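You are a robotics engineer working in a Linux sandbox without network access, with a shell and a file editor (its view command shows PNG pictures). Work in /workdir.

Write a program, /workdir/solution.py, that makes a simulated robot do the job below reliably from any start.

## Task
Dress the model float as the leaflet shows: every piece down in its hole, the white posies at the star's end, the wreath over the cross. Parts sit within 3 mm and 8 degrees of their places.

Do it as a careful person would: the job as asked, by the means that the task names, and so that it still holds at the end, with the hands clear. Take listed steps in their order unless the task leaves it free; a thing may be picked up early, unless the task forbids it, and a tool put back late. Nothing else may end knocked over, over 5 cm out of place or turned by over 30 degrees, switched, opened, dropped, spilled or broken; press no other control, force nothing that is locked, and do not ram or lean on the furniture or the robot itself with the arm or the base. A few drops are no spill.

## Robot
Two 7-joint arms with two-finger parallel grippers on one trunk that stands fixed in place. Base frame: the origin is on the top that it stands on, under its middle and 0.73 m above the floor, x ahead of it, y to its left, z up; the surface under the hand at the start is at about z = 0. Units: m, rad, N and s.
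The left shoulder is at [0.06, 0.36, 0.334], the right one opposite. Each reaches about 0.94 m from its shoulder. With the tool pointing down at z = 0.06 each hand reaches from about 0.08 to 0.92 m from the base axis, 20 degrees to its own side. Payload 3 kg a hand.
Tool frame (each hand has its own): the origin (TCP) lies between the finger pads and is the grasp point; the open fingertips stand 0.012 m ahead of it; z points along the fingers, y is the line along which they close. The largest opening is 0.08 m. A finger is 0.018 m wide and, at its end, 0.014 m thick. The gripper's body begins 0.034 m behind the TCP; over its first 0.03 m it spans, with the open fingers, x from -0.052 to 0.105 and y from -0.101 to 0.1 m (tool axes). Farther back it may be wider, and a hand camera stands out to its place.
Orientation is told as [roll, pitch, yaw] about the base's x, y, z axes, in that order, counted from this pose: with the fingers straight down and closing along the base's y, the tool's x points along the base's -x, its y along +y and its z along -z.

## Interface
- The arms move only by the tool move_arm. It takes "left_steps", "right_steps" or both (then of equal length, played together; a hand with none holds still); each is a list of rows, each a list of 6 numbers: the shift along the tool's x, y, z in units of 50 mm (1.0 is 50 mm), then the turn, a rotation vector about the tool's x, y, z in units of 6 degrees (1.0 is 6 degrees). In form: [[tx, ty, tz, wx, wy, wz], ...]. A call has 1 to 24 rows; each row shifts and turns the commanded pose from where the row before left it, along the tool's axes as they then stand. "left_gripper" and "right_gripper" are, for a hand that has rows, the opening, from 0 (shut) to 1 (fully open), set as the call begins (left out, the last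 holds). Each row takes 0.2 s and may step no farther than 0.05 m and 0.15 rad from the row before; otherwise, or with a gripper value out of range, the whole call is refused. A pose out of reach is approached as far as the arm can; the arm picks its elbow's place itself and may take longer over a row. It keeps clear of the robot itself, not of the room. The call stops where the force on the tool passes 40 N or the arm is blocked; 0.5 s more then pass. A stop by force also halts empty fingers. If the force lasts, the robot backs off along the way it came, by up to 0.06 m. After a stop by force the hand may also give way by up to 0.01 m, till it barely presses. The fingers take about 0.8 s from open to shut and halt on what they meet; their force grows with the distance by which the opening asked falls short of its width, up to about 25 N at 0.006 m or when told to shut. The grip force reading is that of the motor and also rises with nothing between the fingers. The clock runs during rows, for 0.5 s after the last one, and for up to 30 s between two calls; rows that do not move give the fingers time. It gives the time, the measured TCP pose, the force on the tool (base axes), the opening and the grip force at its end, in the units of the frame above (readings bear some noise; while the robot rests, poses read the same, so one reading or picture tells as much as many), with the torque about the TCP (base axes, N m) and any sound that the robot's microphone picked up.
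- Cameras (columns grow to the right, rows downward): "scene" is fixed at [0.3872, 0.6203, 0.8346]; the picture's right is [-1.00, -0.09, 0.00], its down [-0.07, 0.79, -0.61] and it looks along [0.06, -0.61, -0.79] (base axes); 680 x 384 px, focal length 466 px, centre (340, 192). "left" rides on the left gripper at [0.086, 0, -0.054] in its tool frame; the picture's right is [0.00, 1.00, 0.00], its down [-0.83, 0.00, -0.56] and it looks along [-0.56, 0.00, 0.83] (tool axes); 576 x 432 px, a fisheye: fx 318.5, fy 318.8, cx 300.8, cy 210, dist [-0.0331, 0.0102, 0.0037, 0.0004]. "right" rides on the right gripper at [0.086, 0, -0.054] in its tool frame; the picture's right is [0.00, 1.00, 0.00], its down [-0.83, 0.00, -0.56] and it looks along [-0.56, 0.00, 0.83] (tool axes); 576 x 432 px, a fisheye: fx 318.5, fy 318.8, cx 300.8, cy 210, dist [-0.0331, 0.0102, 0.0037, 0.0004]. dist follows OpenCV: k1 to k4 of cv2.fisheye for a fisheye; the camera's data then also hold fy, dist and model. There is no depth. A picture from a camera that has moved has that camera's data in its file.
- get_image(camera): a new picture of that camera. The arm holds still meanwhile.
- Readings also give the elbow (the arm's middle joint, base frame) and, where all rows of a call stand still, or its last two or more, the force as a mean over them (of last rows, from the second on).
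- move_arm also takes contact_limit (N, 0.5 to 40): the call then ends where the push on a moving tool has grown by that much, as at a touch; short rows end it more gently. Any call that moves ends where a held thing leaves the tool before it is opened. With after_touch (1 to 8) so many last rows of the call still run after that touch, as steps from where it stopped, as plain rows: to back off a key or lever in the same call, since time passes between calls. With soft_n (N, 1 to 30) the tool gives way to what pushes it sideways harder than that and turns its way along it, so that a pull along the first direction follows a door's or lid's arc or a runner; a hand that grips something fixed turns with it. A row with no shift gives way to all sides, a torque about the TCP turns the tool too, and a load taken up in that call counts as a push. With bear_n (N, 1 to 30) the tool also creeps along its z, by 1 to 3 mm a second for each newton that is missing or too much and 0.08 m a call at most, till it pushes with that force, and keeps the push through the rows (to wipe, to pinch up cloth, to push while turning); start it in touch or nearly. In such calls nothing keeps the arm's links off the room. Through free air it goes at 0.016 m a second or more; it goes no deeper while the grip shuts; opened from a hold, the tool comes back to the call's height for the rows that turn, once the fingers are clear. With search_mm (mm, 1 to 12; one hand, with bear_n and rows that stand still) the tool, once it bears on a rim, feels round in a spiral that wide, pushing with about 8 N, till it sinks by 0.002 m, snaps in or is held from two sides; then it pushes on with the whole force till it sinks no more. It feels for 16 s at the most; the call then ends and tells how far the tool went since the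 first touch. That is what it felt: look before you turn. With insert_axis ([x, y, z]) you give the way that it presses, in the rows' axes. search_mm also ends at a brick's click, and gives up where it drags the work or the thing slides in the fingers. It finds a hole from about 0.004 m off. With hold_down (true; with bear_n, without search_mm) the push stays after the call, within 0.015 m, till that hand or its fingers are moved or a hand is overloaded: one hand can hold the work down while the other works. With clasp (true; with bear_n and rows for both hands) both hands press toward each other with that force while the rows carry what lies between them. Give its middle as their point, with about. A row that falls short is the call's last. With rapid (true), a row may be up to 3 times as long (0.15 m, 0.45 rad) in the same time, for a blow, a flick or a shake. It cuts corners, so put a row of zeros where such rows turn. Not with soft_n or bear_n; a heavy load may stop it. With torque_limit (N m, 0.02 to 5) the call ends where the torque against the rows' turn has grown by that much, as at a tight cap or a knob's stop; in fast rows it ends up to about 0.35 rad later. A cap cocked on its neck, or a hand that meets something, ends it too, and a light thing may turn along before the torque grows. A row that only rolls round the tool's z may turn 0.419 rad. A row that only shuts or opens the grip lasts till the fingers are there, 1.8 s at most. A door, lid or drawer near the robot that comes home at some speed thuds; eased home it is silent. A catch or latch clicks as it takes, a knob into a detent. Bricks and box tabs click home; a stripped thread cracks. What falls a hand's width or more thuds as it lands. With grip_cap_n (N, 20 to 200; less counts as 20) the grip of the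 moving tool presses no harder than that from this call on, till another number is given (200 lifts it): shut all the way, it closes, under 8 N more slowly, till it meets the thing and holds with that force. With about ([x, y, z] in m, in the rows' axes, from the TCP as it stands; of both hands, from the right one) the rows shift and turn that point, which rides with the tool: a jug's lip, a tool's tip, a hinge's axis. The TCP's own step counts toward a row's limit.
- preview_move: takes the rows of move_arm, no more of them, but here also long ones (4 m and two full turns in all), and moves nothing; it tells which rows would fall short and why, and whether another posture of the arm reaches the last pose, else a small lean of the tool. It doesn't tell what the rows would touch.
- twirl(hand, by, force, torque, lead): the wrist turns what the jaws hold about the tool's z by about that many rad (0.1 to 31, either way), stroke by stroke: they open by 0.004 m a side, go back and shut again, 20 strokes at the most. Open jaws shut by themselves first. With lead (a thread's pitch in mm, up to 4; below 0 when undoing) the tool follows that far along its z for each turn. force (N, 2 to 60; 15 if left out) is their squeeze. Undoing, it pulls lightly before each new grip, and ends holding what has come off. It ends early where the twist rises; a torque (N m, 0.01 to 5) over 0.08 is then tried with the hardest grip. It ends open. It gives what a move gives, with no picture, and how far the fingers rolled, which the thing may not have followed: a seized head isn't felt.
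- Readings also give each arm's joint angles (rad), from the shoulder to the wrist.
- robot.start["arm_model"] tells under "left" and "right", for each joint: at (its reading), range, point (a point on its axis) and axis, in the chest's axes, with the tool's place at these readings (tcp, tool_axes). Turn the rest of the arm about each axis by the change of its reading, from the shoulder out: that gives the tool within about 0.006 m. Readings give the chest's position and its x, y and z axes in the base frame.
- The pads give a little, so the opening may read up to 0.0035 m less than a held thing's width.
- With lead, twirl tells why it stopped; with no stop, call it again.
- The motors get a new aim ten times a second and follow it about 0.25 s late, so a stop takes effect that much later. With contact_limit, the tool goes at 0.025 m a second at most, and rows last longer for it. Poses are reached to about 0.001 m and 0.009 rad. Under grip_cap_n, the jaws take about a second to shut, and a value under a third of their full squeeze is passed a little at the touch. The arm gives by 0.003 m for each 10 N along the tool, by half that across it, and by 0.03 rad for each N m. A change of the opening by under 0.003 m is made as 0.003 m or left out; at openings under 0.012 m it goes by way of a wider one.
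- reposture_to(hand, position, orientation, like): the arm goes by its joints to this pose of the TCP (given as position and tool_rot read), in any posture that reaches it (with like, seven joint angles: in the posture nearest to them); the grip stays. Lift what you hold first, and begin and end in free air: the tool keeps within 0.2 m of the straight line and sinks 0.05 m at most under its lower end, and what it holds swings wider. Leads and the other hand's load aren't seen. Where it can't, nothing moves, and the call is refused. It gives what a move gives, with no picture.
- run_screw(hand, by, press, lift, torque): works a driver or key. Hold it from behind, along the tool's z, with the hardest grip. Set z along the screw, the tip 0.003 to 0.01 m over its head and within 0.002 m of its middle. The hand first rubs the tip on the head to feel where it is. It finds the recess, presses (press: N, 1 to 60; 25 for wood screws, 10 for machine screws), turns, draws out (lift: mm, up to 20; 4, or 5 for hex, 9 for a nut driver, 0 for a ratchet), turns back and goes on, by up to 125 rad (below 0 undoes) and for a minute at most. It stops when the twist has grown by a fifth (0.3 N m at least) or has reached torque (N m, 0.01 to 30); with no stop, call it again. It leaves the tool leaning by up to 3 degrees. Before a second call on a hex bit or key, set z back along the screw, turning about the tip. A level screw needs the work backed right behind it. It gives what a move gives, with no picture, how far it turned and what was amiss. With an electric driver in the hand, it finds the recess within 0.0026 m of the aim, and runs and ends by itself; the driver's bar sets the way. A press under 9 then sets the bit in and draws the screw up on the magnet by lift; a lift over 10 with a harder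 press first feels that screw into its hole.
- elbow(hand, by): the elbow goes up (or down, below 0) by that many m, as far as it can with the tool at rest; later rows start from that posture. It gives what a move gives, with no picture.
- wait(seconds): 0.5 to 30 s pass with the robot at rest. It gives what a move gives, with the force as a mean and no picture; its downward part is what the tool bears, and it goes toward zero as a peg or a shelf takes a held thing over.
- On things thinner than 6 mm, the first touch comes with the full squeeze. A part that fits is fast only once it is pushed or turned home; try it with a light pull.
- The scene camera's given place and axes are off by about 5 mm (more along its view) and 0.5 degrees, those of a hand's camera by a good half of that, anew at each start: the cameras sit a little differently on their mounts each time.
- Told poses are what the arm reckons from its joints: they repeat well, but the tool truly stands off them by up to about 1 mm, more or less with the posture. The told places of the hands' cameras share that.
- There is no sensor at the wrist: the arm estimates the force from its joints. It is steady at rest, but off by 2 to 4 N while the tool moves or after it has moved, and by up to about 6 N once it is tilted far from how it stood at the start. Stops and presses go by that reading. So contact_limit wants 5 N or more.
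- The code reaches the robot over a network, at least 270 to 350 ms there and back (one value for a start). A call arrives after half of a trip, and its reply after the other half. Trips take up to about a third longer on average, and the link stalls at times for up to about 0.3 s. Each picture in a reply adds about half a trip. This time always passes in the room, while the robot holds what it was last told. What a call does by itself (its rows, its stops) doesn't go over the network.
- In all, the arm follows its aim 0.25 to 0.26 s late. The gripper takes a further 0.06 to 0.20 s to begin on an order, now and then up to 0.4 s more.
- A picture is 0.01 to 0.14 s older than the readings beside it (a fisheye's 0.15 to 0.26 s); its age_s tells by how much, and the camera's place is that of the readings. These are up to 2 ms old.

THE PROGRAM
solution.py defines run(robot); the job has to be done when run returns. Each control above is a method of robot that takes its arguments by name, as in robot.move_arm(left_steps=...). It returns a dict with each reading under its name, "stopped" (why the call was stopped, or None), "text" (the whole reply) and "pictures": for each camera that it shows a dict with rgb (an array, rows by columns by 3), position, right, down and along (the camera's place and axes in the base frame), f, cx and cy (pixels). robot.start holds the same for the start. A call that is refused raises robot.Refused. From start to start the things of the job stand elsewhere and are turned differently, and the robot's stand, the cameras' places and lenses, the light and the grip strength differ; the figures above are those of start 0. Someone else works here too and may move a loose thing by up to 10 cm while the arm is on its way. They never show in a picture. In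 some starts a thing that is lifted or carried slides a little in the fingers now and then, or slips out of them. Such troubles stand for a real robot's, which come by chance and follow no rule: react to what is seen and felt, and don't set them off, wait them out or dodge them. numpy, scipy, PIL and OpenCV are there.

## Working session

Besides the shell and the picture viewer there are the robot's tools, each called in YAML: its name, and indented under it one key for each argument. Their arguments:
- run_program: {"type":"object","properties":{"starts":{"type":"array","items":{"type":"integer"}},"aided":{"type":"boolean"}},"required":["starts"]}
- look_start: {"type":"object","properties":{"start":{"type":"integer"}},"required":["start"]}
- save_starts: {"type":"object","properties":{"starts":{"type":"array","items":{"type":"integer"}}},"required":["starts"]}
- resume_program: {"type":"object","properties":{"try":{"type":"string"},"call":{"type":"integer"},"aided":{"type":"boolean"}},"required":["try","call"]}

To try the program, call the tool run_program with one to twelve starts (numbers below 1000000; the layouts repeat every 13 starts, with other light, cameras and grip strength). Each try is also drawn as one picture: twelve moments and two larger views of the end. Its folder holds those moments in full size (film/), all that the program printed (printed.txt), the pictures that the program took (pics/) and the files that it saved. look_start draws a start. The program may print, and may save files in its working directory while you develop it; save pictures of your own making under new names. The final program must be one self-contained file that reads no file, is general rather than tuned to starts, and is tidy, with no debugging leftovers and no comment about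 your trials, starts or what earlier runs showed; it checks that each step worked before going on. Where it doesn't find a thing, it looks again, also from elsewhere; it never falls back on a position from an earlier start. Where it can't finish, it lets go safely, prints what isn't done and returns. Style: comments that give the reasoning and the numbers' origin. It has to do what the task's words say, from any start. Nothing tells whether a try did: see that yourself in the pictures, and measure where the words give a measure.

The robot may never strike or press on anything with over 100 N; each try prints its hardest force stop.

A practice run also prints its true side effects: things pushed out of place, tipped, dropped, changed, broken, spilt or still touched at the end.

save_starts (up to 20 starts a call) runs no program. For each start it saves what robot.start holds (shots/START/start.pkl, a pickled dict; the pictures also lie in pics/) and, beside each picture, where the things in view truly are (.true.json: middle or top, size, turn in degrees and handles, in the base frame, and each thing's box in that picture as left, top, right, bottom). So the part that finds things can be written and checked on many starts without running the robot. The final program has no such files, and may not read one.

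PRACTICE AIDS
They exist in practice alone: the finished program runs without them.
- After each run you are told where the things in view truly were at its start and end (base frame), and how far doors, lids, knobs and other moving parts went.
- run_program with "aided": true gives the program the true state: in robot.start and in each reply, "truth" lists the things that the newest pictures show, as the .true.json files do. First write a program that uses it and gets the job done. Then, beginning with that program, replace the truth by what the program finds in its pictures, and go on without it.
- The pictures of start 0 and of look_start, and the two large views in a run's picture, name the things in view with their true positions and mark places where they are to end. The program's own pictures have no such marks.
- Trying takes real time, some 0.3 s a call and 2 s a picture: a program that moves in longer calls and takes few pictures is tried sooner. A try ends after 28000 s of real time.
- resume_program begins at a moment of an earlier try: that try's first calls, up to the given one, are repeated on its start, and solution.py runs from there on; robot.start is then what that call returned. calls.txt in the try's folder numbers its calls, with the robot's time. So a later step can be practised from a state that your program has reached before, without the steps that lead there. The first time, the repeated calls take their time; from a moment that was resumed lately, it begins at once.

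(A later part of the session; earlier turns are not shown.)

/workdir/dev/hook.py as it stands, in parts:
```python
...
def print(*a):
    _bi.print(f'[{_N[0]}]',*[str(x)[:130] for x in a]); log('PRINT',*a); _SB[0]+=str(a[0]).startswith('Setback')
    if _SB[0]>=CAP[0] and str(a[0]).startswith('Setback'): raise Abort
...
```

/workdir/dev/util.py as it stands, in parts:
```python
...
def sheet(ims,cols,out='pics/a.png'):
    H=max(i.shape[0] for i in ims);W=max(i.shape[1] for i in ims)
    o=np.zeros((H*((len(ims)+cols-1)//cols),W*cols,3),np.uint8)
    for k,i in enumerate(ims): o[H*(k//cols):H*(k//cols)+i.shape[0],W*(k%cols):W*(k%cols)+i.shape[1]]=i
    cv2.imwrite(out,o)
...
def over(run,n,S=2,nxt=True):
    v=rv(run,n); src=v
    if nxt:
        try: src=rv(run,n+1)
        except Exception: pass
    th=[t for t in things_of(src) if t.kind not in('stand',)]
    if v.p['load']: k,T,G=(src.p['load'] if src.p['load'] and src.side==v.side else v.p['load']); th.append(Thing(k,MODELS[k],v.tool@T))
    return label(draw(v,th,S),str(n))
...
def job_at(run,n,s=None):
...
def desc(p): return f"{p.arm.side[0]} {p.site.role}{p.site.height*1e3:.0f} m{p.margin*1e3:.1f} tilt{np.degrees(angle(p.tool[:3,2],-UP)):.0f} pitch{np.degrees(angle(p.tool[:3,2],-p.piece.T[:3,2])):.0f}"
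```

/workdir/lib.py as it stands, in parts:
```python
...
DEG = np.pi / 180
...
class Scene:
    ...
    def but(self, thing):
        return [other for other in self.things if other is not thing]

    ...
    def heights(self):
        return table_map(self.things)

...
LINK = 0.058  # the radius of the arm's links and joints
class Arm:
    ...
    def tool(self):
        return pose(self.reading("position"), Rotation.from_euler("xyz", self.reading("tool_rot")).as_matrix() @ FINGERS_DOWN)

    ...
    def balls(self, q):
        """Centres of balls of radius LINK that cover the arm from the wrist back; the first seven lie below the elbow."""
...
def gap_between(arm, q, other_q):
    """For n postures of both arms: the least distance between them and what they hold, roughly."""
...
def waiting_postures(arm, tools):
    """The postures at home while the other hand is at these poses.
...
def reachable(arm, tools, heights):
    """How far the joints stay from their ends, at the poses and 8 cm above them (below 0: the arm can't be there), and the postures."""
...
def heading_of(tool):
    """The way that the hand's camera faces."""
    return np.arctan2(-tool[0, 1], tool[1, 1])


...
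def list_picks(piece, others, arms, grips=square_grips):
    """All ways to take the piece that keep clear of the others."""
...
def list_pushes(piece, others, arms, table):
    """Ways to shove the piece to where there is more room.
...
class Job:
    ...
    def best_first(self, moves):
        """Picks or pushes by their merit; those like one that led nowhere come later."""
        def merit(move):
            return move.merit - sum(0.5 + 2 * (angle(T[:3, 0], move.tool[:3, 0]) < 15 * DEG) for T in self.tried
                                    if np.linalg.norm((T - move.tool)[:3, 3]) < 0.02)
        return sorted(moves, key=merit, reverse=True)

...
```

```bash
cd /workdir && ls dev; ls runs | sed 's/_start.*//' | uniq -c | tr '\n' ' '; echo; grep -c "OTHER POSTURE" runs/02[0-2]_start*/log.txt | tr '\n' ' '; echo; cat dev/util.py; cat dev/sim.py | head -120
```

```text
ba.py
base.py
before.sh
bleft.pkl
bright.pkl
c1.py
c2.py
c3.py
cal.pkl
cal.py
cal9r.npy
carry.py
carry2.py
colours.pkl
d1.py
d2.py
f1.py
f2.py
f3.py
f4.py
f5.py
f6.py
f7.py
foot.py
geo.py
h1.py
h2.py
h3.py
h4.py
hook.py
kin0.py
lg.sh
m1.py
m9.pkl
map.py
mo.py
mont.py
ov.py
p1.py
p2.py
p3.py
p4.py
p5.py
p6.py
p7.py
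prof.py
r1.py
r2.py
resurvey.py
s1.py
scene0.pkl
scene1.pkl
scene10.pkl
scene11.pkl
scene12.pkl
scene2.pkl
scene22.pkl
scene3.pkl
scene4.pkl
scene5.pkl
scene6.pkl
scene7.pkl
scene8.pkl
show.sh
sim.py
slides.py
slides2.py
slides3.py
slips.py
stats.py
sub.py
t.py
t1.py
t2.py
t20.py
t21.py
t22.py
t23.py
t24.py
t25.py
t26.py
t27.py
t28.py
t3.py
t4.py
t5.py
t6.py
t7.py
t8.py
t9.py
util.py
w1.py
w2.py
w3.py
w4.py
w5.py
x1.py
x2.py
      1 002       1 003       1 004       1 006       4 007       9 008       2 009       1 010       1 011       1 012       1 013       1 014       6 015       4 016       7 017       6 018       6 019       7 020       7 021       7 022 
runs/020_start58/log.txt:13 runs/020_start59/log.txt:5 runs/020_start60/log.txt:9 runs/020_start61/log.txt:14 runs/020_start62/log.txt:7 runs/020_start63/log.txt:5 runs/020_start64/log.txt:7 runs/021_start67/log.txt:4 runs/021_start70/log.txt:13 runs/021_start71/log.txt:9 runs/021_start73/log.txt:10 runs/021_start74/log.txt:7 runs/021_start75/log.txt:5 runs/021_start77/log.txt:6 runs/022_start80/log.txt:12 runs/022_start83/log.txt:11 runs/022_start84/log.txt:4 runs/022_start86/log.txt:2 runs/022_start87/log.txt:7 runs/022_start88/log.txt:8 runs/022_start90/log.txt:21 
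from lib import *
import pickle,glob,time,json
np.set_printoptions(precision=2,suppress=True,linewidth=200)
def load(f): return pickle.load(open(f,'rb'))
def toolpose(r,h): return pose(r[h+'_position'],Rotation.from_euler('xyz',r[h+'_tool_rot']).as_matrix()@FINGERS_DOWN)
def mkview(f,h,mount):
    p=load(f); v=View(p,mount,np.ones(3),toolpose(p['reading'],h),p['reading'][h+'_width']); v.name=f.split('/')[-1][:-4]; v.p=p; return v
def draw(view,things,S=3,crop=None,others=True):
    im=cv2.resize(view.rgb[:,:,::-1],None,fx=S,fy=S,interpolation=cv2.INTER_CUBIC)
    for t in things:
        P,N,_=outline(view,t.model,t.T,[o for o in things if o is not t] if others else [],3 if t.model.radius<.1 else 6)
        for u in view.project(carry(t.T,P)): cv2.circle(im,tuple(int(x) for x in ((u+.5)*S-.5)*16),16,(255,0,0) if t.model.radius<.1 else (255,0,255),-1,cv2.LINE_AA,4)
    if crop is not None:
        c,w,h=crop; u=((view.project(np.array(c))+.5)*S).astype(int); im=cv2.copyMakeBorder(im,h,h,w,w,0); u=np.clip(u,0,np.array(im.shape[1::-1])-[2*w,2*h]); im=im[u[1]+h//2:u[1]+h//2+h,u[0]+w//2:u[0]+w//2+w]
    return im
def sheet(ims,cols,out='pics/a.png'):
    H=max(i.shape[0] for i in ims);W=max(i.shape[1] for i in ims)
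    o=np.zeros((H*((len(ims)+cols-1)//cols),W*cols,3),np.uint8)
    for k,i in enumerate(ims): o[H*(k//cols):H*(k//cols)+i.shape[0],W*(k%cols):W*(k%cols)+i.shape[1]]=i
    cv2.imwrite(out,o)
SURV={int(d.split('start')[1]):d for d in sorted(glob.glob('runs/007_*')+glob.glob('runs/008_*'))}
def truth(s):
    T={}
    for c in ('scene','left','right'):
        for t in json.load(open(f'shots/{s}/pics/000_{c}.true.json'))['things']: T[(t['name'],tuple(t['centre']))]=t
    return list(T.values())
def yaw(T): return np.degrees(np.arctan2(T[1,0],T[0,0]))
def ortho(view,T,model,z0,z1,half,S=8):
    # picture of the plane through the axis, facing the camera
    e=spot(inv(T),view.eye); u=unit(np.cross([0,0,1],e))
    zz=np.arange(z1,z0,-1/S); xx=np.arange(-half,half,1/S)
    P=(xx[None,:,None]*u+zz[:,None,None]*UP)*MM
    px=view.project(carry(T,P.reshape(-1,3))).reshape(len(zz),len(xx),2).astype(np.float32)
    im=cv2.remap(view.rgb[:,:,::-1],px,None,cv2.INTER_CUBIC)
    pts,_,_=outline(view,model,T,[],1)
    n=np.cross(u,UP); t=(0-e@n)/((pts-e)@n); Q=(e+(pts-e)*t[:,None])/MM
    for q in Q: cv2.circle(im,(int((q@u+half)*S),int((z1-q[2])*S)),1,(255,0,0),-1)
    for z in range(int(z0)//10*10+10,int(z1),10):
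        y=int((z1-z)*S); cv2.line(im,(0,y),(12,y),(0,255,255),1); cv2.putText(im,str(z),(12,y+4),0,.4,(0,255,255),1)
    for x in range(-half//5*5,half,5): X=int((x+half)*S); cv2.line(im,(X,0),(X,10 if x%10 else 20),(0,255,255),1)
    return im
def surv(s,hands=('right','left')):
    C=load('dev/cal.pkl')[s]
    return [mkview(f,h,C[h][0]) for h in hands for f in sorted(glob.glob(f'{SURV[s]}/{h[0]}?.pkl'))],C[hands[0]][1]
def orthophoto(v,z,x0,x1,y0,y1,S):
    xs=np.arange(x1,x0,-1e-3/S); ys=np.arange(y1,y0,-1e-3/S)
    P=np.stack([*np.meshgrid(xs,ys,indexing='ij'),np.full((len(xs),len(ys)),z)],-1)
    return cv2.remap(v.rgb[:,:,::-1],v.project(P).astype(np.float32),None,cv2.INTER_CUBIC)
def plan(v,T,z,hx,hy,S=3,grid=20):
    xs=np.arange(-hx,hx,1/S); ys=np.arange(hy,-hy,-1/S)
    X,Y=np.meshgrid(xs,ys); P=np.stack([X,Y,np.full(X.shape,z)],-1)*MM
    im=cv2.remap(v.rgb[:,:,::-1],v.project(carry(T,P.reshape(-1,3))).reshape(*X.shape,2).astype(np.float32),None,cv2.INTER_CUBIC)
    for x in range(-(hx//grid)*grid,hx,grid):
        cv2.putText(im,str(x),(int((x+hx)*S)-8,12),0,.35,(0,255,255))
        for y in range(-(hy//grid)*grid,hy,grid): cv2.circle(im,(int((x+hx)*S),int((hy-y)*S)),1,(255,255,0),-1)
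    for y in range(-(hy//grid)*grid,hy,grid): cv2.putText(im,str(y),(0,int((hy-y)*S)+4),0,.35,(0,255,255))
    return im
def rv(run,n):
    p=load(f'runs/{run}/v%03d.pkl'%n); p['rgb']=cv2.imdecode(p['rgb'],1); h=p['side']
    o='left' if h=='right' else 'right'; v=View(p,p['mount'],p.get('white',np.ones(3)),toolpose(p['reading'],h),p['reading'][h+'_width'],[Thing('hand',Model(gripper_solids(p['reading'][o+'_width']),spacing=None),toolpose(p['reading'],o))]); v.p=p; v.name='v%03d'%n; v.side=h; return v
def label(im,t): im=np.ascontiguousarray(im); cv2.putText(im,t,(4,16),0,.55,(0,255,255),2); return im
def show(run,ns,cols=4,S=.75): sheet([label(cv2.resize(rv(run,n).rgb[:,:,::-1],None,fx=S,fy=S),str(n)) for n in ns],cols)
KIND={'gilt candlestick':'candlestick','little lantern':'lantern','brass knocker':'knocker','white posy':'white posy','pink posy':'pink posy','little taper':'taper','wooden cross':'cross','yellow wreath':'wreath'}
def tthing(t):
    if t['name']=='model float': return Thing('float',FLOAT,flat_pose(*t['centre'][:2],0,t['yaw']*DEG))
    m=MODELS[KIND[t['name']]]; A=rot(UP*t['yaw']*DEG)@rot((t['tilt']*DEG,0,0)); return Thing(KIND[t['name']],m,pose(t['centre']-A@m.centre,A))
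ALL={**MODELS,'float':FLOAT,'board':BOARD,'leaflet':LEAFLET,'stand':STAND}
def things_of(v): return [Thing(k,ALL[k],T,FLAT if f else FREE) for k,T,f in v.p['things']]
def over(run,n,S=2,nxt=True):
    v=rv(run,n); src=v
    if nxt:
        try: src=rv(run,n+1)
        except Exception: pass
    th=[t for t in things_of(src) if t.kind not in('stand',)]
    if v.p['load']: k,T,G=(src.p['load'] if src.p['load'] and src.side==v.side else v.p['load']); th.append(Thing(k,MODELS[k],v.tool@T))
    return label(draw(v,th,S),str(n))
class Rb: pass
def job_at(run,n,s=None):
    v=rv(run,n); s=int(run.split('start')[1])%13 if s is None else s
    r=Rb(); r.start=load(f'shots/{s}/start.pkl'); J=Job(r); J.arms[0].readings.update(v.p['reading'])
    S=Scene.__new__(Scene); th=things_of(v); S.arms=J.arms; g=lambda k:[t for t in th if t.kind==k]
    S.stand,S.float,S.boards,S.leaflet=g('stand')[0],g('float')[0],g('board'),(g('leaflet')+[None])[0]
    S.table=load(f'dev/scene{22 if s==9 else s}.pkl')[0]; S.loose=[]; S.seated={}
    for t in th:
        if t.kind in MODELS:
            pl=[p for p in PLACES if p.kind==t.kind and sits_at(t.kind,t.T,S.goal(p),.003)]
            if pl: S.seated[pl[0]]=t
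            else: S.loose.append(t)
    J.scene=S
    if v.p['load']:
        k,T,G=v.p['load']; a=[a for a in J.arms if a.side==v.side][0]; a.load=Load(Thing(k,MODELS[k],a.tool@T),a.tool,SITES[k][0],SITES[k][0].opening); a.load.T=T; a.load.gripped=G
    return J,v
def desc(p): return f"{p.arm.side[0]} {p.site.role}{p.site.height*1e3:.0f} m{p.margin*1e3:.1f} tilt{np.degrees(angle(p.tool[:3,2],-UP)):.0f} pitch{np.degrees(angle(p.tool[:3,2],-p.piece.T[:3,2])):.0f}"
# kinematic fake robot on the saved scenes: python -m dev.sim starts
from dev.f3 import *
import lib
class Fake:
    class Refused(Exception): pass
    def __init__(s,J): s.J=J; s.A={a.side:a for a in J.arms}; s.t=0; s.n=0; s.gap=9; s.next=0; s.room=9; s.rep=0
    def roll(s,k):
        side='left' if 'left_steps' in k else 'right'; a=s.A[side]; T=a.tool; q=a.joints; Q=[]; ok=True
        rows=k[side+'_steps']; assert 1<=len(rows)<=24
        for r in rows:
            r=np.array(r); assert np.linalg.norm(r[:3])<=1.0001 and np.linalg.norm(r[3:])*6*DEG<=.15
            T=T@pose(r[:3]*.05,rot(r[3:]*6*DEG)); q,sp=a.solve(T[None],q); q=q[0]; Q.append(q); ok&=sp[0]>=0
        return a,T,np.array(Q),ok
    def preview_move(s,**k): s.t+=.35; return {'text':'ok' if s.roll(k)[3] else 'short by'}
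    def done(s,a,T,Q):
        g=gap_between(a,Q,a.other.joints[None]).min()
        if not s.handing and g<.01: print('   GAP %.3f'%g,a.side,(T[:3,3]*1e3).round())
        put(a,T,Q[-1]); s.n+=1; return {'stopped':None,'t':s.t}
    handing=False
    def move_arm(s,**k):
        a,T,Q,ok=s.roll(k); s.t+=.85+.2*len(Q)*(2 if 'contact_limit' in k else 1)
        if not ok: print('   SHORT')
        g=k.get(a.side+'_gripper')
        if g is not None: a.readings[a.side+'_width']=g*OPEN if g>0 else s.next
        return s.done(a,T,Q)
    def reposture_to(s,hand,position,like,orientation):
        a=s.A[hand]; T=pose(position,Rotation.from_euler('xyz',orientation).as_matrix()@FINGERS_DOWN); s.t+=1+1.55*np.abs(a.joints-like).max(); s.rep+=1
        return s.done(a,T,np.linspace(a.joints,like,20))
class V:
    def __init__(s): s.robot_parts=[]
class F:
    def __init__(s,model,T,views,slack,frame=None,others=(),spreads=()):
        s.T=T; s.support=s.weakest=.8; s.count=100
        if slack is FIRM: s.T=frame@pose(RANDOM.normal(size=3)*(.7*MM,.4*MM,0))@inv(frame)@T
        elif model.radius<.1 and slack is not SETTLED: s.T=shifted(T,RANDOM.normal(size=3)*(.3*MM,.3*MM,0))
lib.Fit=F
def look(a): a.robot.t+=1.2; return V()
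Arm.look=look
def survey(J):
    for arm in J.arms:
        for x,y,h,l in SWEEP[arm.side]:
            try: J.look_at(arm,(x,y,0),h*DEG,l,.39,UNSEEN)
            except Hitch as e: print('   survey',e)
    for arm in J.arms[::-1]:
        if not arm.calibrated: J.tune(arm,[])
    J.sure=True
Job.survey=survey; lib.calibrate=lambda *a:None; lib.Backdrop=lambda *a:None
def find_pieces(S,b,guesses=()):
    for p in guesses:
        if p.slack is not FREE: S.loose.append(p); continue
        P=p.T; R=min(p.model.rests[1:],key=lambda R:abs(R[2,2]-P[2,2])); R=flat_pose(0,0,0,np.arctan2(P[1,2],P[0,2])-np.arctan2(R[1,2],R[0,2]))@R
        c=p.centre*(1,1,0); S.loose.append(Thing(p.kind,p.model,shifted(R,c+UP*S.level(c)))); print('   MOVED',p.kind,(c*1e3).round(),'tilt %.0f'%(angle(R[:3,2],UP)/DEG))
Scene.find_pieces=find_pieces; Scene.shows=lambda *a:True
_cr=Job.choose_rescue
def cr(J,places):
    m=_cr(J,places)
    if m: print('   RESCUE',type(m).__name__,m.piece.kind,(m.piece.centre*1e3).round(),desc(m) if isinstance(m,Pick) else '','in hole' if J.scene.holder_of(m.piece) else '')
    return m
Job.choose_rescue=cr
_c=Job.close_on
def c(J,arm,piece,site,op,**k): arm.robot.next=site.width; _c(J,arm,piece,site,op,**k); arm.robot.next=0
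Job.close_on=c
_h=Job.hand_over
def h(J,g,*a): g.robot.handing=True; print('   handover',g.load.kind,g.side); _h(J,g,*a); g.robot.handing=False
Job.hand_over=h
_hv=Job.hover
def hv(J,m,ch):
    try: return _hv(J,m,ch)
    except Hitch: print('   hover failed',desc(m) if isinstance(m,Pick) else 'push',(m.piece.centre*1e3).round()); raise
Job.hover=hv
def simulate(s,edit=None):
    J=job_of(s); R=Fake(J); t0=time.process_time()
    if edit: edit(J.scene)
    for k in MODELS:
        if J.scene.missing(k): print(s,'missing',k)
    for a in J.arms: a.robot=R; a.readings.update({k:v for k,v in load(f'shots/{s}/start.pkl').items() if k.startswith(a.side)})
    print('start',s); J.run(); print(s,'robot t %.0f calls %d repostures %d cpu %.0f'%(R.t,R.n,R.rep,time.process_time()-t0),flush=True)
if __name__=='__main__':
    for s in list(map(int,sys.argv[1:])) or STARTS: simulate(s)
```

```bash
cd /workdir && cat src/48_scene.py
```

```text
# ---------------------------------------------------------------- what lies where

class Trouble(Exception):
    """A step didn't go as planned; the message says how. Things may not be where they were seen."""


class Hitch(Trouble):
    """A trouble that left everything where it was."""


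class Place:
    """Where a piece is to end, in the float's frame, its step in the leaflet, and the place that carries it."""

    def __init__(self, step, kind, xy, z, on=None):
        self.step, self.kind, self.T, self.on = step, kind, pose(np.array([*xy, z]) * MM), on


def leaflet_order():
    mound = Place(1, "mound", (0, 0), TIER)
    sticks = [Place(2, "candlestick", xy, TIER) for xy in STICK_HOLES]
    cross = Place(6, "cross", (0, 0), TIER + 21, on=mound)  # its foot goes 22 mm into the mound
    return [mound, Place(1, "knocker", SLOT, DECK), *sticks,
            *(Place(3, "white posy" if y < 0 else "pink posy", (x, y), DECK) for x, y in POSY_HOLES),
            *(Place(4, "lantern", xy, DECK) for xy in LANTERN_HOLES),
            *(Place(5, "taper", xy, TIER + 41, on=stick) for xy, stick in zip(STICK_HOLES, sticks)),
            cross, Place(7, "wreath", (0, 0), TIER + 21 + 92, on=cross)]  # it rests on the crossbar


PLACES = leaflet_order()
# How far a thing may be from where it was seen before: about the error of a view from far off.
SETTLED = np.array([2 * MM, 2 * MM, 1e-6, 1e-6, 1e-6, 1 * DEG])
# How loosely a piece stands in its hole, which is 1.6 mm wider than its pin.
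PLAY = np.array([MM, MM, 1e-6, 1 * DEG, 1 * DEG, 3 * DEG])


def overlap(piece, thing):
    """How deep a piece, but for its pin, reaches into another thing."""
    body = piece.model.skin[piece.model.skin[:, 2] > 0]
    return -thing.model.distance(carry(inv(thing.T) @ piece.T, body)).min()


def lying_flat(piece, level):
    """The piece as it could rest on that level, in the poses within 15 degrees of its own."""
    model, count, guesses = piece.model, TURNS[piece.kind] or 72, []
    for rest in model.rests[1:]:
        ups = rest[2, :3] @ rot(np.outer(np.arange(count) * 2 * np.pi / count, UP)) @ piece.T[:3, :3].T
        up = ups[ups[:, 2].argmax()]
        if up[2] > np.cos(15 * DEG):
            T = pose(piece.centre, swing(up, UP) @ piece.T[:3, :3]) @ pose(-model.centre)
            guesses.append(Thing(piece.kind, model, raised(T, level - carry(T, model.corners)[:, 2].min())))
    return guesses


def sits_at(kind, T, goal, within, lean=6 * DEG):
    """Whether a piece at T is within so many metres of the goal, and turned like it; the task allows 8 degrees."""
    miss = inv(turned_like(goal, T, TURNS[kind])) @ T
    return np.linalg.norm(miss[:3, 3]) < within and np.linalg.norm(turn_of(miss[:3, :3])) < lean


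class Scene:
    """Everything on the table, as last seen. It begins with the table and the float."""

    def __init__(self, views, arms):
        self.arms, self.stand = arms, Thing("stand", STAND, np.eye(4))
        self.boards, self.leaflet, self.loose, self.seated = [], None, [], {}
        self.table = Table([Backdrop(view) for view in views])
        self.float = find_fixture([Backdrop(view, self.table, [self.stand]) for view in views[::2]], "float", FLOAT)
        if self.float is None:
            raise Trouble("the float isn't to be seen")

    @property
    def fixtures(self):
        return [thing for thing in (self.stand, self.float, self.leaflet, *self.boards) if thing]

    @property
    def things(self):
        return [*self.fixtures, *self.seated.values(), *self.loose]

    def but(self, thing):
        return [other for other in self.things if other is not thing]

    def around(self, thing, reach=0.12):
        """The other things that could hide a part of this one."""
        return [other for other in self.but(thing)
                if np.linalg.norm(other.centre - thing.centre) < other.model.radius + thing.model.radius + reach]

    def heights(self):
        return table_map(self.things)

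    def safe_heights(self):
        """The heights that hold even if the float or a piece has been moved by 10 cm since it was seen."""
        return self.heights().at_least(table_map(self.but(self.leaflet)).widened(0.1))

    def missing(self, kind):
        known = self.things + [arm.load for arm in self.arms if arm.load]
        return sum(place.kind == kind for place in PLACES) - sum(thing.kind == kind for thing in known)

    def lacks(self):
        return any(self.missing(kind) > 0 for kind in MODELS)

    def goal(self, place):
        return self.float.T @ place.T

    def piece_at(self, place):
        return Thing(place.kind, MODELS[place.kind], self.goal(place))

    def seat(self, place):
        """Note a place as filled. What carries it must be there, too."""
        self.seated[place] = self.piece_at(place)
        if place.on:
            self.seat(place.on)

    def holder_of(self, piece):
        """The float or the board that a piece stands in or on, else None."""
        return next((thing for thing in (self.float, *self.boards) if piece.T[2, 2] > 0.99
                     and thing.model.distance(spot(inv(thing.T) @ piece.T, (0, 0, -5 * MM))) < 0), None)

    def could_hold_piece(self, points):
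        free = (self.table.inside_by(points) > 5 * MM) & (points[:, 2] > 0) & (points[:, 2] < TALLEST)
        for thing in self.fixtures:
            free &= thing.model.distance(carry(inv(thing.T), points)) > (0 if thing.kind in ("float", "board") else 0.012)
        return free

    def level(self, xy):
        """The height of the face under a place."""
        return max([0.0] + [thing.model.tops(thing.T, xy[None, :2])[0] for thing in (self.float, *self.boards)])

    def fit(self, thing, views, **options):
        fit = Fit(thing.model, thing.T, views, thing.slack, others=self.around(thing), **options)
        thing.T, thing.support = fit.T, fit.support
        return fit

    def shows(self, kind, T, view):
        """Whether the view shows such a piece standing at T, by its outline and its colours."""
        piece = Thing(kind, MODELS[kind], T, PLAY)
        return (self.fit(piece, [view], spreads=(3, 2, 1.5)).support > 0.33
                and judge([Backdrop(view, self.table, self.things)], piece.model, piece.T[None])[1][0] > 0)

    def confirm(self, views):
        """Measure the float and the boards anew, as far as they show; what is stuck in them goes along."""
        for thing in (self.float, *self.boards):
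            fit = Fit(thing.model, thing.T, views, SETTLED, others=self.around(thing), spreads=(5, 2.5, 1.2))
            if fit.count < 80:
                continue
            if fit.weakest < 0.3 or np.linalg.norm((fit.T - thing.T)[:3, 3]) > 8 * MM:
                raise Trouble(f"the {thing.kind} isn't where it was")
            for piece in self.loose:
                if self.holder_of(piece) is thing:
                    piece.T = fit.T @ inv(thing.T) @ piece.T
            thing.T = fit.T
        for place, piece in self.seated.items():
            piece.T = self.goal(place)

    def take_stock(self, views, earlier):
        """Find all the rest. From an earlier scene come the float's heading and the places that were filled."""
        backdrops = [Backdrop(view, self.table, self.fixtures) for view in views]
        ends = [self.float.T, self.float.T @ flat_pose(0, 0, 0, np.pi)]
        if earlier:
            self.float.T = max(ends, key=lambda T: T[:3, 0] @ earlier.float.T[:3, 0])
        else:  # only the star's end has a slot; the other one is bare deck
            slot = np.array([(x, SLOT[1] + y, DECK) for x in (-6, -3, 0, 3, 6) for y in (-1.5, 1.5)]) * MM
            self.float.T = min(ends, key=lambda T: sum(b.likelihood_at(carry(T, slot), "deck") for b in backdrops))
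        for _ in range(2):
            if board := find_fixture(backdrops, "board", BOARD):
                self.fit(board, views, spreads=(8, 6, 4, 2, 1))
                self.boards.append(board)
                for backdrop in backdrops:
                    backdrop.paint(board)
        self.leaflet = find_fixture(backdrops, "leaflet", LEAFLET)
        backdrops = [b.with_things([self.leaflet] if self.leaflet else []) for b in backdrops]
        self.keep_seated(earlier.seated if earlier else [], backdrops)
        backdrops = [b.with_things(self.seated.values()) for b in backdrops]
        self.find_pieces(backdrops, earlier.loose if earlier else [])
        return backdrops

    def keep_seated(self, places, backdrops):
        """Take these places as filled, but for those where the pictures clearly show no such piece."""
        pieces = {place: self.piece_at(place) for place in places}
        bare = [b.with_things(pieces.values()) for b in backdrops]
        for hidden, backdrop in zip(bare, backdrops):
            hidden.known = backdrop.known
        for place, piece in pieces.items():
            _, mean, views = np.ravel(judge(bare, piece.model, piece.T[None]))
            if mean > 0.5 or views < 1:
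                self.seat(place)

    def possible(self, guess):
        """Whether a piece can lie so: over the table, resting on something, and not sunk in anything."""
        lowest, around = carry(guess.T, guess.model.corners)[:, 2].min(), self.around(guess, 0)
        deepest = max([overlap(guess, other) for other in around], default=-1)
        return (self.could_hold_piece(guess.centre[None])[0] and lowest > -6 * MM
                and (lowest < 6 * MM or deepest > -6 * MM) and deepest < 5 * MM)

    def rate(self, guess, backdrops):
        """How well a guess at a piece matches in colour and outline once it is fitted."""
        self.fit(guess, [b.view for b in backdrops])
        total, mean, views = np.ravel(judge(backdrops, guess.model, guess.T[None]))
        # With three more freedoms a leaning pose always matches a little better.
        return (mean > 1 and views > 1.2 and self.possible(guess)) * total * guess.support * (1 if guess.slack is FLAT else 0.85)

    def find_pieces(self, backdrops, hunches):
        """Add the missing pieces that the views show: first those in holes, then those anywhere, the hunches among them."""
        guesses = [self.piece_at(place) for place in PLACES if place not in self.seated]
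        for board, hole in itertools.product(self.boards, BOARD_HOLES):
            guesses += [Thing(kind, model, board.T @ pose(np.array([*hole, BOARD_TOP]) * MM)) for kind, model in MODELS.items()]
        self.accept([(guess, facing(backdrops, guess.centre, 5)) for guess in guesses], backdrops, 1.5, 0.5)
        for least in (1.7, 1.0):
            guesses = [(copy.copy(hunch), facing(backdrops, hunch.centre, 5)) for hunch in hunches]
            for material, kinds in TELLTALES.items():
                kinds = [kind for kind in kinds if self.missing(kind) > 0]
                for seed in unexplained(backdrops, material, self.could_hold_piece) if kinds else []:
                    seeing = facing(backdrops, seed, 5)
                    guesses += [(guess, seeing) for kind in kinds
                                for guess in guesses_around(seeing, kind, material, seed, self.level(seed)) if self.possible(guess)]
            self.accept(guesses, backdrops, least, 0.33)
        for piece, place in itertools.product(list(self.loose), PLACES):
            if piece.kind == place.kind and sits_at(place.kind, piece.T, self.goal(place), 4 * MM):
                self.loose.remove(piece)
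                self.seat(place)

    def hiding_places(self, backdrops):
        """Where a missing piece is likeliest: where its colours show unexplained, then where the table showed least."""
        places = [seed for material, kinds in TELLTALES.items() if any(self.missing(kind) > 0 for kind in kinds)
                  for seed in unexplained(backdrops, material, self.could_hold_piece)]
        cells = np.mgrid[0:0.95:0.02, -0.7:0.7:0.02, 0:1].reshape(3, -1).T
        cells[:, 2] = 0.012 - table_map(self.fixtures).room(cells, 0)
        cells = cells[self.could_hold_piece(cells) & (cells[:, 2] < 0.15) & (self.table.inside_by(cells) > 0.03)]
        seen = sum(b.gain_at(cells, 0, 0)[1] for b in backdrops) + RANDOM.uniform(0, 2, len(cells))
        # Pieces that fall come to rest near the float and the boards as a rule.
        seen += 10 * table_map([self.float, *self.boards]).apart(cells, 0.01)
        places = places[:3] + list(cells[np.argsort(seen)])
        kept = []
        while places and len(kept) < 6:
            kept.append(places[0])
            places = [place for place in places if np.linalg.norm(place - kept[-1]) > 0.12]
        return kept

    def accept(self, guesses, backdrops, least_gain, least_support):
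        """Take the clearest guess against its rivals, let it explain its pixels away, and go on with the next."""
        while guesses := self.ranked(guesses, least_gain):
            leader, seeing = guesses[0]
            rivals = [guess for guess, _ in guesses if np.linalg.norm(guess.centre - leader.centre) < 0.025]
            guesses = [pair for pair in guesses if pair[0] not in rivals]
            best, best_rate = None, 0
            for count, guess in enumerate(rivals[:30]):
                # A true pose has over 0.6 of its outline on edges as a rule; a false one that has the right colours, 0.4.
                if count >= 4 and best and best.support > 0.6:
                    break
                rate = self.rate(guess, seeing)
                if rate > best_rate and guess.support > least_support:
                    best, best_rate = guess, rate
            for guess in lying_flat(best, self.level(best.centre)) if best and best.slack is FREE else []:
                rate = self.rate(guess, seeing)
                if rate > best_rate and guess.support > least_support:
                    best, best_rate = guess, rate
            if best:
                if best.kind == "wreath" and best.T[2, 2] < 0:  # both its faces are alike
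                    best.T = best.T @ pose(2 * best.model.centre, rot((np.pi, 0, 0)))
                self.loose.append(best)
                for backdrop in backdrops:
                    backdrop.paint(best)

    def ranked(self, guesses, least):
        """The guesses that are still open and explain enough, the best first and each only once."""
        scored, kept = [], []
        for guess, seeing in guesses:
            if self.missing(guess.kind) > 0 and all(np.linalg.norm(guess.centre - p.centre) > 0.012 for p in self.loose):
                total, mean, _ = np.ravel(judge(seeing, guess.model, guess.T[None]))
                if mean > least:
                    scored.append((total / len(seeing) * (1 if guess.slack is FLAT else 0.8), guess, seeing))
        for _, guess, seeing in sorted(scored, key=lambda entry: -entry[0]):
            if not any(guess.kind == other.kind and guess.slack is other.slack and guess.T[:3, 2] @ other.T[:3, 2] > 0.97
                       and np.linalg.norm(guess.centre - other.centre) < 3 * MM
                       and not (TURNS[guess.kind] and abs(guess.T[:3, 0] @ other.T[:3, 0]) < 0.97) for other, _ in kept):
                kept.append((guess, seeing))
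        return kept
```

```bash
cd /workdir && export OMP_NUM_THREADS=1 OPENBLAS_NUM_THREADS=1 && grep -h "OTHER POSTURE" runs/02[0-2]_start*/log.txt | python -c "
import sys,re,numpy as np
d=[]
for l in sys.stdin:
    a,b=[np.array(x.split(),float) for x in re.findall(r'\[([^\]]*)\]',l)]
    d.append(np.abs(a-b).max())
print(np.sort(d).round(2)[::-1][:60], len(d))"
cat > dev/y1.py <<'E'
from dev.util import *
J,v=job_at('022_start90',203)
S=J.scene
p=[x for x in S.loose if x.kind=='lantern' and x.T[2,2]<.5][0]
print(p.centre,p.T[:3,2])
for g in (square_grips,askew_grips):
    picks=J.best_first(list_picks(p,S.but(p),J.arms,g))
    print(len(picks))
    for k in picks[::max(1,len(picks)//14)]: 
        sp,q=reachable(k.arm,k.tool[None],S.heights())
        print(desc(k),'merit %.1f'%k.merit,'z',k.tool[:3,2].round(2),'head %.0f'%(heading_of(k.tool)/DEG),sp.round(2),q.round(1),'post %.3f'%(np.linalg.norm(k.arm.balls(q)[...,:2],axis=2).min()-LINK),'gap',gap_between(k.arm,q,waiting_postures(k.arm.other,k.tool[None])).round(3))
pushes=J.best_first(list_pushes(p,S.but(p),J.arms,S.table))
print(len(pushes))
for k in pushes[::max(1,len(pushes)//6)]: print(k.arm.side,k.stroke,k.tool[:3,3],k.tool[:3,2],'%.1f'%k.merit)
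sheet([over('022_start90',n,1) for n in (200,202,203,204)],2)
E
python -m dev.y1
```

```text
[1.98 0.52 0.46 0.41 0.37 0.34 0.34 0.32 0.27 0.24 0.24 0.24 0.24 0.23
 0.23 0.23 0.23 0.22 0.22 0.22 0.22 0.22 0.21 0.21 0.21 0.19 0.19 0.19
 0.19 0.19 0.18 0.18 0.18 0.18 0.17 0.17 0.17 0.17 0.17 0.17 0.16 0.16
 0.16 0.16 0.15 0.15 0.15 0.15 0.15 0.15 0.15 0.14 0.14 0.14 0.14 0.14
 0.14 0.14 0.14 0.14] 179
[0.09 0.24 0.01] [0.7  0.71 0.04]
1
r foot2 m6.0 tilt33 pitch120 merit -2.6 z [ 0.3   0.46 -0.84] head -135 [0.38] [[ 1.   0.7  0.5  2.1 -1.9  0.6 -0.7]] post 0.046 gap [0.12]
4
r foot2 m4.5 tilt38 pitch125 merit -2.7 z [ 0.41  0.45 -0.79] head -135 [0.26] [[ 1.1  0.7  0.5  2.1 -1.9  0.7 -0.7]] post 0.025 gap [0.13]
r foot2 m3.0 tilt32 pitch119 merit -2.9 z [ 0.29  0.43 -0.85] head -134 [0.38] [[ 1.1  0.7  0.5  2.1 -1.9  0.5 -0.8]] post 0.045 gap [0.12]
r foot2 m3.0 tilt30 pitch118 merit -3.1 z [ 0.29  0.41 -0.86] head -134 [0.36] [[ 1.1  0.7  0.5  2.1 -1.8  0.5 -0.8]] post 0.042 gap [0.12]
r foot2 m3.0 tilt37 pitch125 merit -3.4 z [ 0.42  0.44 -0.8 ] head -136 [0.24] [[ 1.2  0.7  0.4  2.1 -1.9  0.7 -0.7]] post 0.023 gap [0.13]
0
```

View /workdir/pics/a.png

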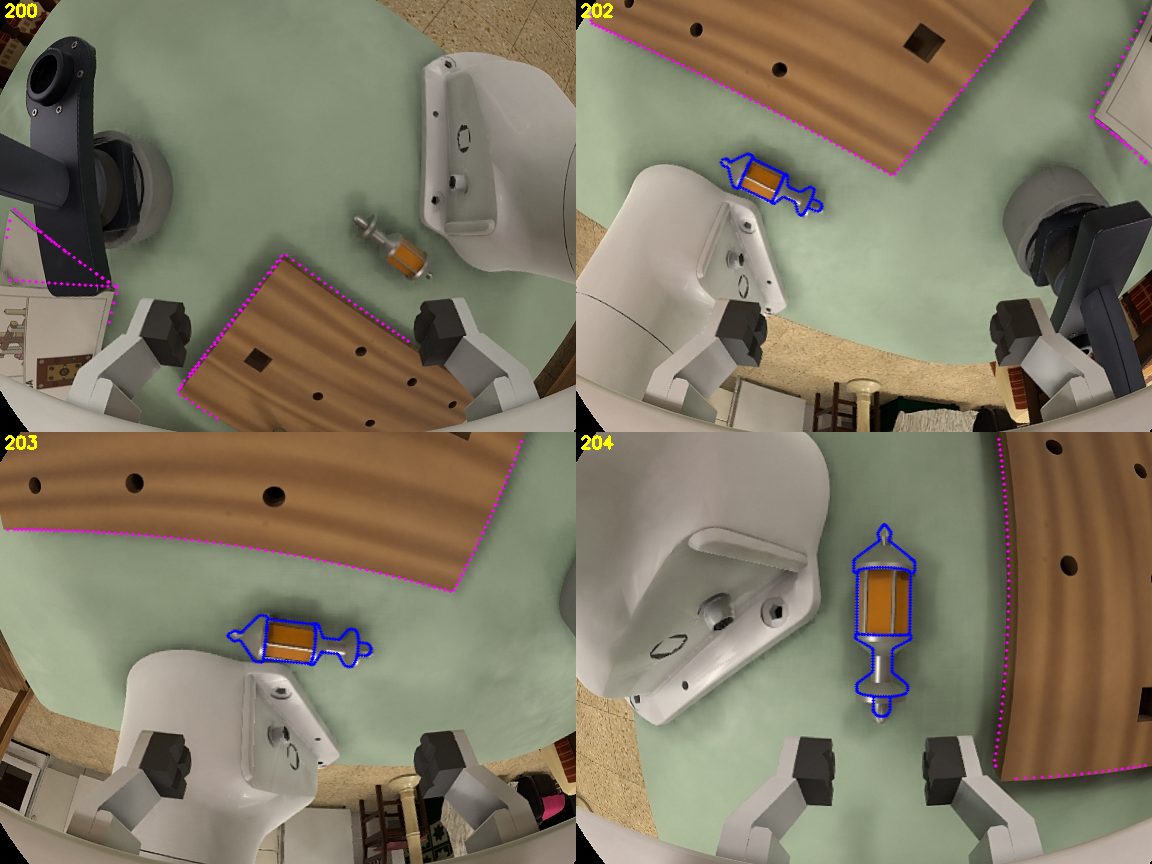

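```bash
cd /workdir && grep -n -A12 "^STAND_SOLIDS\|^def gripper_solids\|^def box\|^def lathe\|^def hull\|^def prism" src/20_models.py | cut -c1-200; cat dev/r2.py | head -60; sed -n '/> push/,/> search/p' runs/022_start90/log.txt | grep -v 'fit confirm' | cut -c1-150 | tail -22
```

```text
32:def box(material, x, y, z):
33-    """x and y are ranges or half widths, z is a range."""
34-    x, y = [(-v, v) if np.isscalar(v) else v for v in (x, y)]
35-    return material, np.array(list(itertools.product(x, y, z)), float)
36-
37-
38:def lathe(material, profile, at=(0, 0), sides=16):
39-    """A convex turned body from its (height, radius) outline."""
40-    a = np.arange(sides) * 2 * np.pi / sides
41-    grow = 2 / (1 + np.cos(np.pi / sides))  # the polygon straddles the true circle
42-    return material, np.array([(at[0] + grow * r * c, at[1] + grow * r * s, z)
43-                               for z, r in profile for c, s in zip(np.cos(a), np.sin(a))])
44-
45-
46-def loft(material, layers):
47-    """A convex body through rectangles, each (height, half x, half y)."""
48-    return material, np.array([(*corner, z) for z, x, y in layers for corner in four(x, y)], float)
49-
50-
--
179:STAND_SOLIDS = [lathe("robot", [(0, 50), (60, 50)], (10, 3)), box("robot", (-65, 65), 35, (60, 130)),
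180-                lathe("robot", [(130, 26), (900, 26)])] + [solid for y in (-360, 360) for solid in (
181-                    box("robot", (-60, 80), (y - 92, y + 92), (0, 25)), box("robot", (-90, 60), (y - 70, y + 70), (25, 110)),
182-                    lathe("robot", [(0, 73), (30, 73), (140, 58)], (60, y)), lathe("robot", [(140, 58), (390, 58)], (60, y)))]
183-STAND = Model(STAND_SOLIDS, spacing=None)
184-
185-# A piece's frame has z along its axis and its origin where it rests on the
186-# face that it is stuck into; its pin is below that.
187-PIN = [(-12, 2.5), (-10, 4), (0, 4)]
188-
189-
190-def posy(colour):
191-    return Model([lathe("silver", PIN), lathe(colour, [(0, 10.7), (3, 10.7), (8, 6)]),
ROUNDS=1; CAP[:]=[8,900]
_due=Job.due
_KEEP=[PLACES[0],PLACES[1],PLACES[2]]+[p for p in PLACES if p.on is PLACES[2]]+PLACES[-2:]
Job.due=lambda self,step:[p for p in _due(self,step) if p in _KEEP]
> push <PUSH lantern [120. 205.  13.] right by [-78. -45.   0.] z40 op15 merit3.8>
    [715] t1230 l repo n0 [565.1 617.4 391.2] q [ 1.2 -0.3 -1.6  1.9 -0.   1.2 -0.8] F [1. 2. 2.] w45.8   
    [717] t1232 r move n1 [475.7 159.4 187.5] q [ 0.8  0.5  0.1  1.8 -0.1  0.9 -0. ] F [-0. -0. -1.] w44.8   
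    [719] t1235 r move n12 grip=1.0 [121.3 195.9 126.6] q [ 1.1  0.4  0.4  2.1 -0.2  0.8 -0. ] F [-0.  1.  1.] w80.0   
    [720] look right v197
      fit measure lantern n153 s0.58 w0.52 d[-1.1 -1.4  0. ] r[ 0.  -0.   0.2] 
  chose <PUSH lantern [119. 203.  13.] right by [-78. -46.   0.] z35 op0 merit3.5> 2.7s
    [721] t1240 r repo n0 [164.1 225.2  64.4] q [ 1.3  0.6  0.1  2.1 -0.2  0.5 -0.8] F [-0. -1.  0.] w80.0   
    [723] t1242 r move n1 grip=0.0 [164.1 225.3  64.8] q [ 1.3  0.6  0.1  2.1 -0.2  0.5 -0.8] F [ 0. -0.  1.] w0.0   
    [724] look right v198
      fit measure lantern n153 s0.52 w0.49 d[ 1.8  1.  -0. ] r[-0.   0.  -0.5] 
  chose <PUSH lantern [121. 204.  13.] right by [-78. -45.   0.] z37 op0 merit3.5> 2.6s
    [725] t1248 r repo n0 [162.2 227.2  67. ] q [ 1.5  0.5 -0.1  2.2 -0.4  0.3  0.1] F [ 0. -1.  1.] w0.0   
    [726] look right v199
      fit measure lantern n223 s0.48 w0.42 d[-0.5  0.7  0. ] r[-0.   0.  -0.1] 
    [728] t1250 r move n2 cont=6 [162.6 227.1  36.6] q [ 1.5  0.6 -0.2  2.1 -0.4  0.2  0.2] F [-0. -0.  2.] w0.0   
    [730] t1256 r move n5 cont=6 [ 84.3 183.2  36.6] q [ 1.5  0.5 -0.   2.3 -0.8  0.3  0.6] F [1. 0. 1.] w0.0   
    [731] t1258 r move n7 [ 87.6 185.   65.9] q [ 1.4  0.4  0.   2.3 -0.7  0.3  0.6] F [-0. -1. -2.] w0.0   
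> search [ 42. 160.  13.] 
```

```bash
cd /workdir && export OMP_NUM_THREADS=1 OPENBLAS_NUM_THREADS=1 && python - <<'E'
from dev.util import *
sheet([over('022_start90',n,1) for n in (197,198,199,200)],2)
E
for r in 017_start25 020_start64 021_start77; do echo $r; grep -E '^> (take|push|lay_down) |PRINT' runs/$r/log.txt | grep -E 'lantern|PRINT|lay' | cut -c1-140; done; grep -l "preview_move" dev/*.py; sed -n '/^def gripper_solids/,/^CAMERA/p' src/*.py | head -30
```

```text
017_start25
> lay_down right
PRINT Setback: the right hand didn't get to its aim: stopped in row 2 (right hand): the arm was blocked (forearm on something outside); the 
PRINT Setback: the left camera couldn't look over the table.
PRINT Setback: the left camera couldn't look over the table.
PRINT Setback: the left camera couldn't look over the table.
PRINT Setback: the left camera couldn't look over the table.
PRINT Setback: the left camera couldn't look over the table.
PRINT Setback: the left camera couldn't look over the table.
PRINT Setback: the left camera couldn't look over the table.
PRINT Setback: the left camera couldn't look over the table.
PRINT Setback: the left camera couldn't look over the table.
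PRINT Setback: the left camera couldn't look over the table.
PRINT Setback: the left camera couldn't look over the table.
PRINT Setback: the left camera couldn't look over the table.
PRINT Setback: the left camera couldn't look over the table.
020_start64
PRINT Setback: the knocker isn't where it was.
> take <lantern [ 619. -255.   54.] right head50 m9.0 tilt0 op35 sk0 ptilt0> 
> take <lantern [ 576. -211.   54.] right head50 m4.5 tilt0 op35 sk0 ptilt0> 
> take <lantern [214. 153.  53.] right head50 m9.0 tilt0 op35 sk0 ptilt0> 
> push <PUSH lantern [121. 205.  13.] right by [-78. -45.   0.] z43 op24 merit3.3>
> take <lantern [102. 205.  13.] right foot2 m4.5 tilt25 op31 sk12 ptilt88> 
> lay_down right
> take <lantern [ 462. -424.   13.] right head50 m9.0 tilt38 op35 sk0 ptilt88> 
PRINT Setback: the taper doesn't go into its place.
PRINT The float is dressed.
PRINT END cpu 268 rss 278 MB t 1866
021_start77
> take <lantern [ 618. -255.   54.] right head50 m9.0 tilt0 op35 sk0 ptilt0> 
> take <lantern [ 575. -211.   53.] right head50 m4.5 tilt0 op35 sk0 ptilt0> 
PRINT Setback: the right hand didn't get to its aim: stopped in row 2 (right hand): the held thing left the tool; the commanded pose is now 
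> take <lantern [216. 152.  53.] right head50 m9.0 tilt0 op35 sk0 ptilt0> 
> take <lantern [ 576. -211.   54.] right head50 m6.0 tilt0 op35 sk0 ptilt0> 
> push <PUSH lantern [120. 204.  14.] right by [-66. -45.   0.] z33 op57 merit3.4>
> take <lantern [ 68. 194.  13.] right foot2 m9.0 tilt2 op30 sk0 ptilt88> 
PRINT The float is dressed.
PRINT END cpu 255 rss 310 MB t 1670
dev/hook.py
dev/r1.py
dev/sim.py
dev/x1.py
dev/x2.py
def gripper_solids(opening):
    """The hand in its tool frame (mm): the robot's data sheet, and side views of one hand by the other."""
    half = opening / MM / 2
    # Each finger's sections, from its tip back: z, half its width, and its inner and outer face from the pad.
    sections = [((12, 9, 0, 14), (-8, 9, 0, 14)), ((-8, 9, 6, 15), (-18, 10, 6, 21)),
                ((-18, 10, 6, 21), (-28, 10.5, 6, 26.5), (-34, 10.5, 6, 26.5))]
    fingers = [("robot", np.array([(x, s * (half + y), z) for z, width, *faces in part for x in (-width, width) for y in faces]))
               for s in (-1, 1) for part in sections]
    return fingers + [
        ("robot", np.vstack([loft("robot", [(-34, 18.5, 96), (-41, 20, 101), (-95, 21, 104)])[1],
                             lathe("robot", [(-108, 32)])[1]])),                 # palm
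        box("robot", (-53, -20), 19, (-92, -48)),                                # the box on its back
        ("robot", np.array([(x, y, z) for x, z in ((98, -46), (111, -66), (86, -84), (72, -63)) for y in (-15, 15)], float)),  # camera
        ("robot", np.array([(x, y, z + t) for x, z in ((28, -98), (80, -70)) for y, t in four(7, 8)], float)),  # its stalk
        box("robot", 20, 95, (-140, -108)),                                      # the wrist's handle
        lathe("robot", [(-265, 47), (-108, 47)], sides=8)]                       # wrist


# The camera in the tool frame, from the data sheet: it leans 34.2 degrees toward the fingers.
# Its axes are the picture's right, its down and its view.
CAMERA = pose((0.086, 0, -0.054), rot((0, -34.2 * DEG, 0)) @ rot(UP * np.pi / 2))
```

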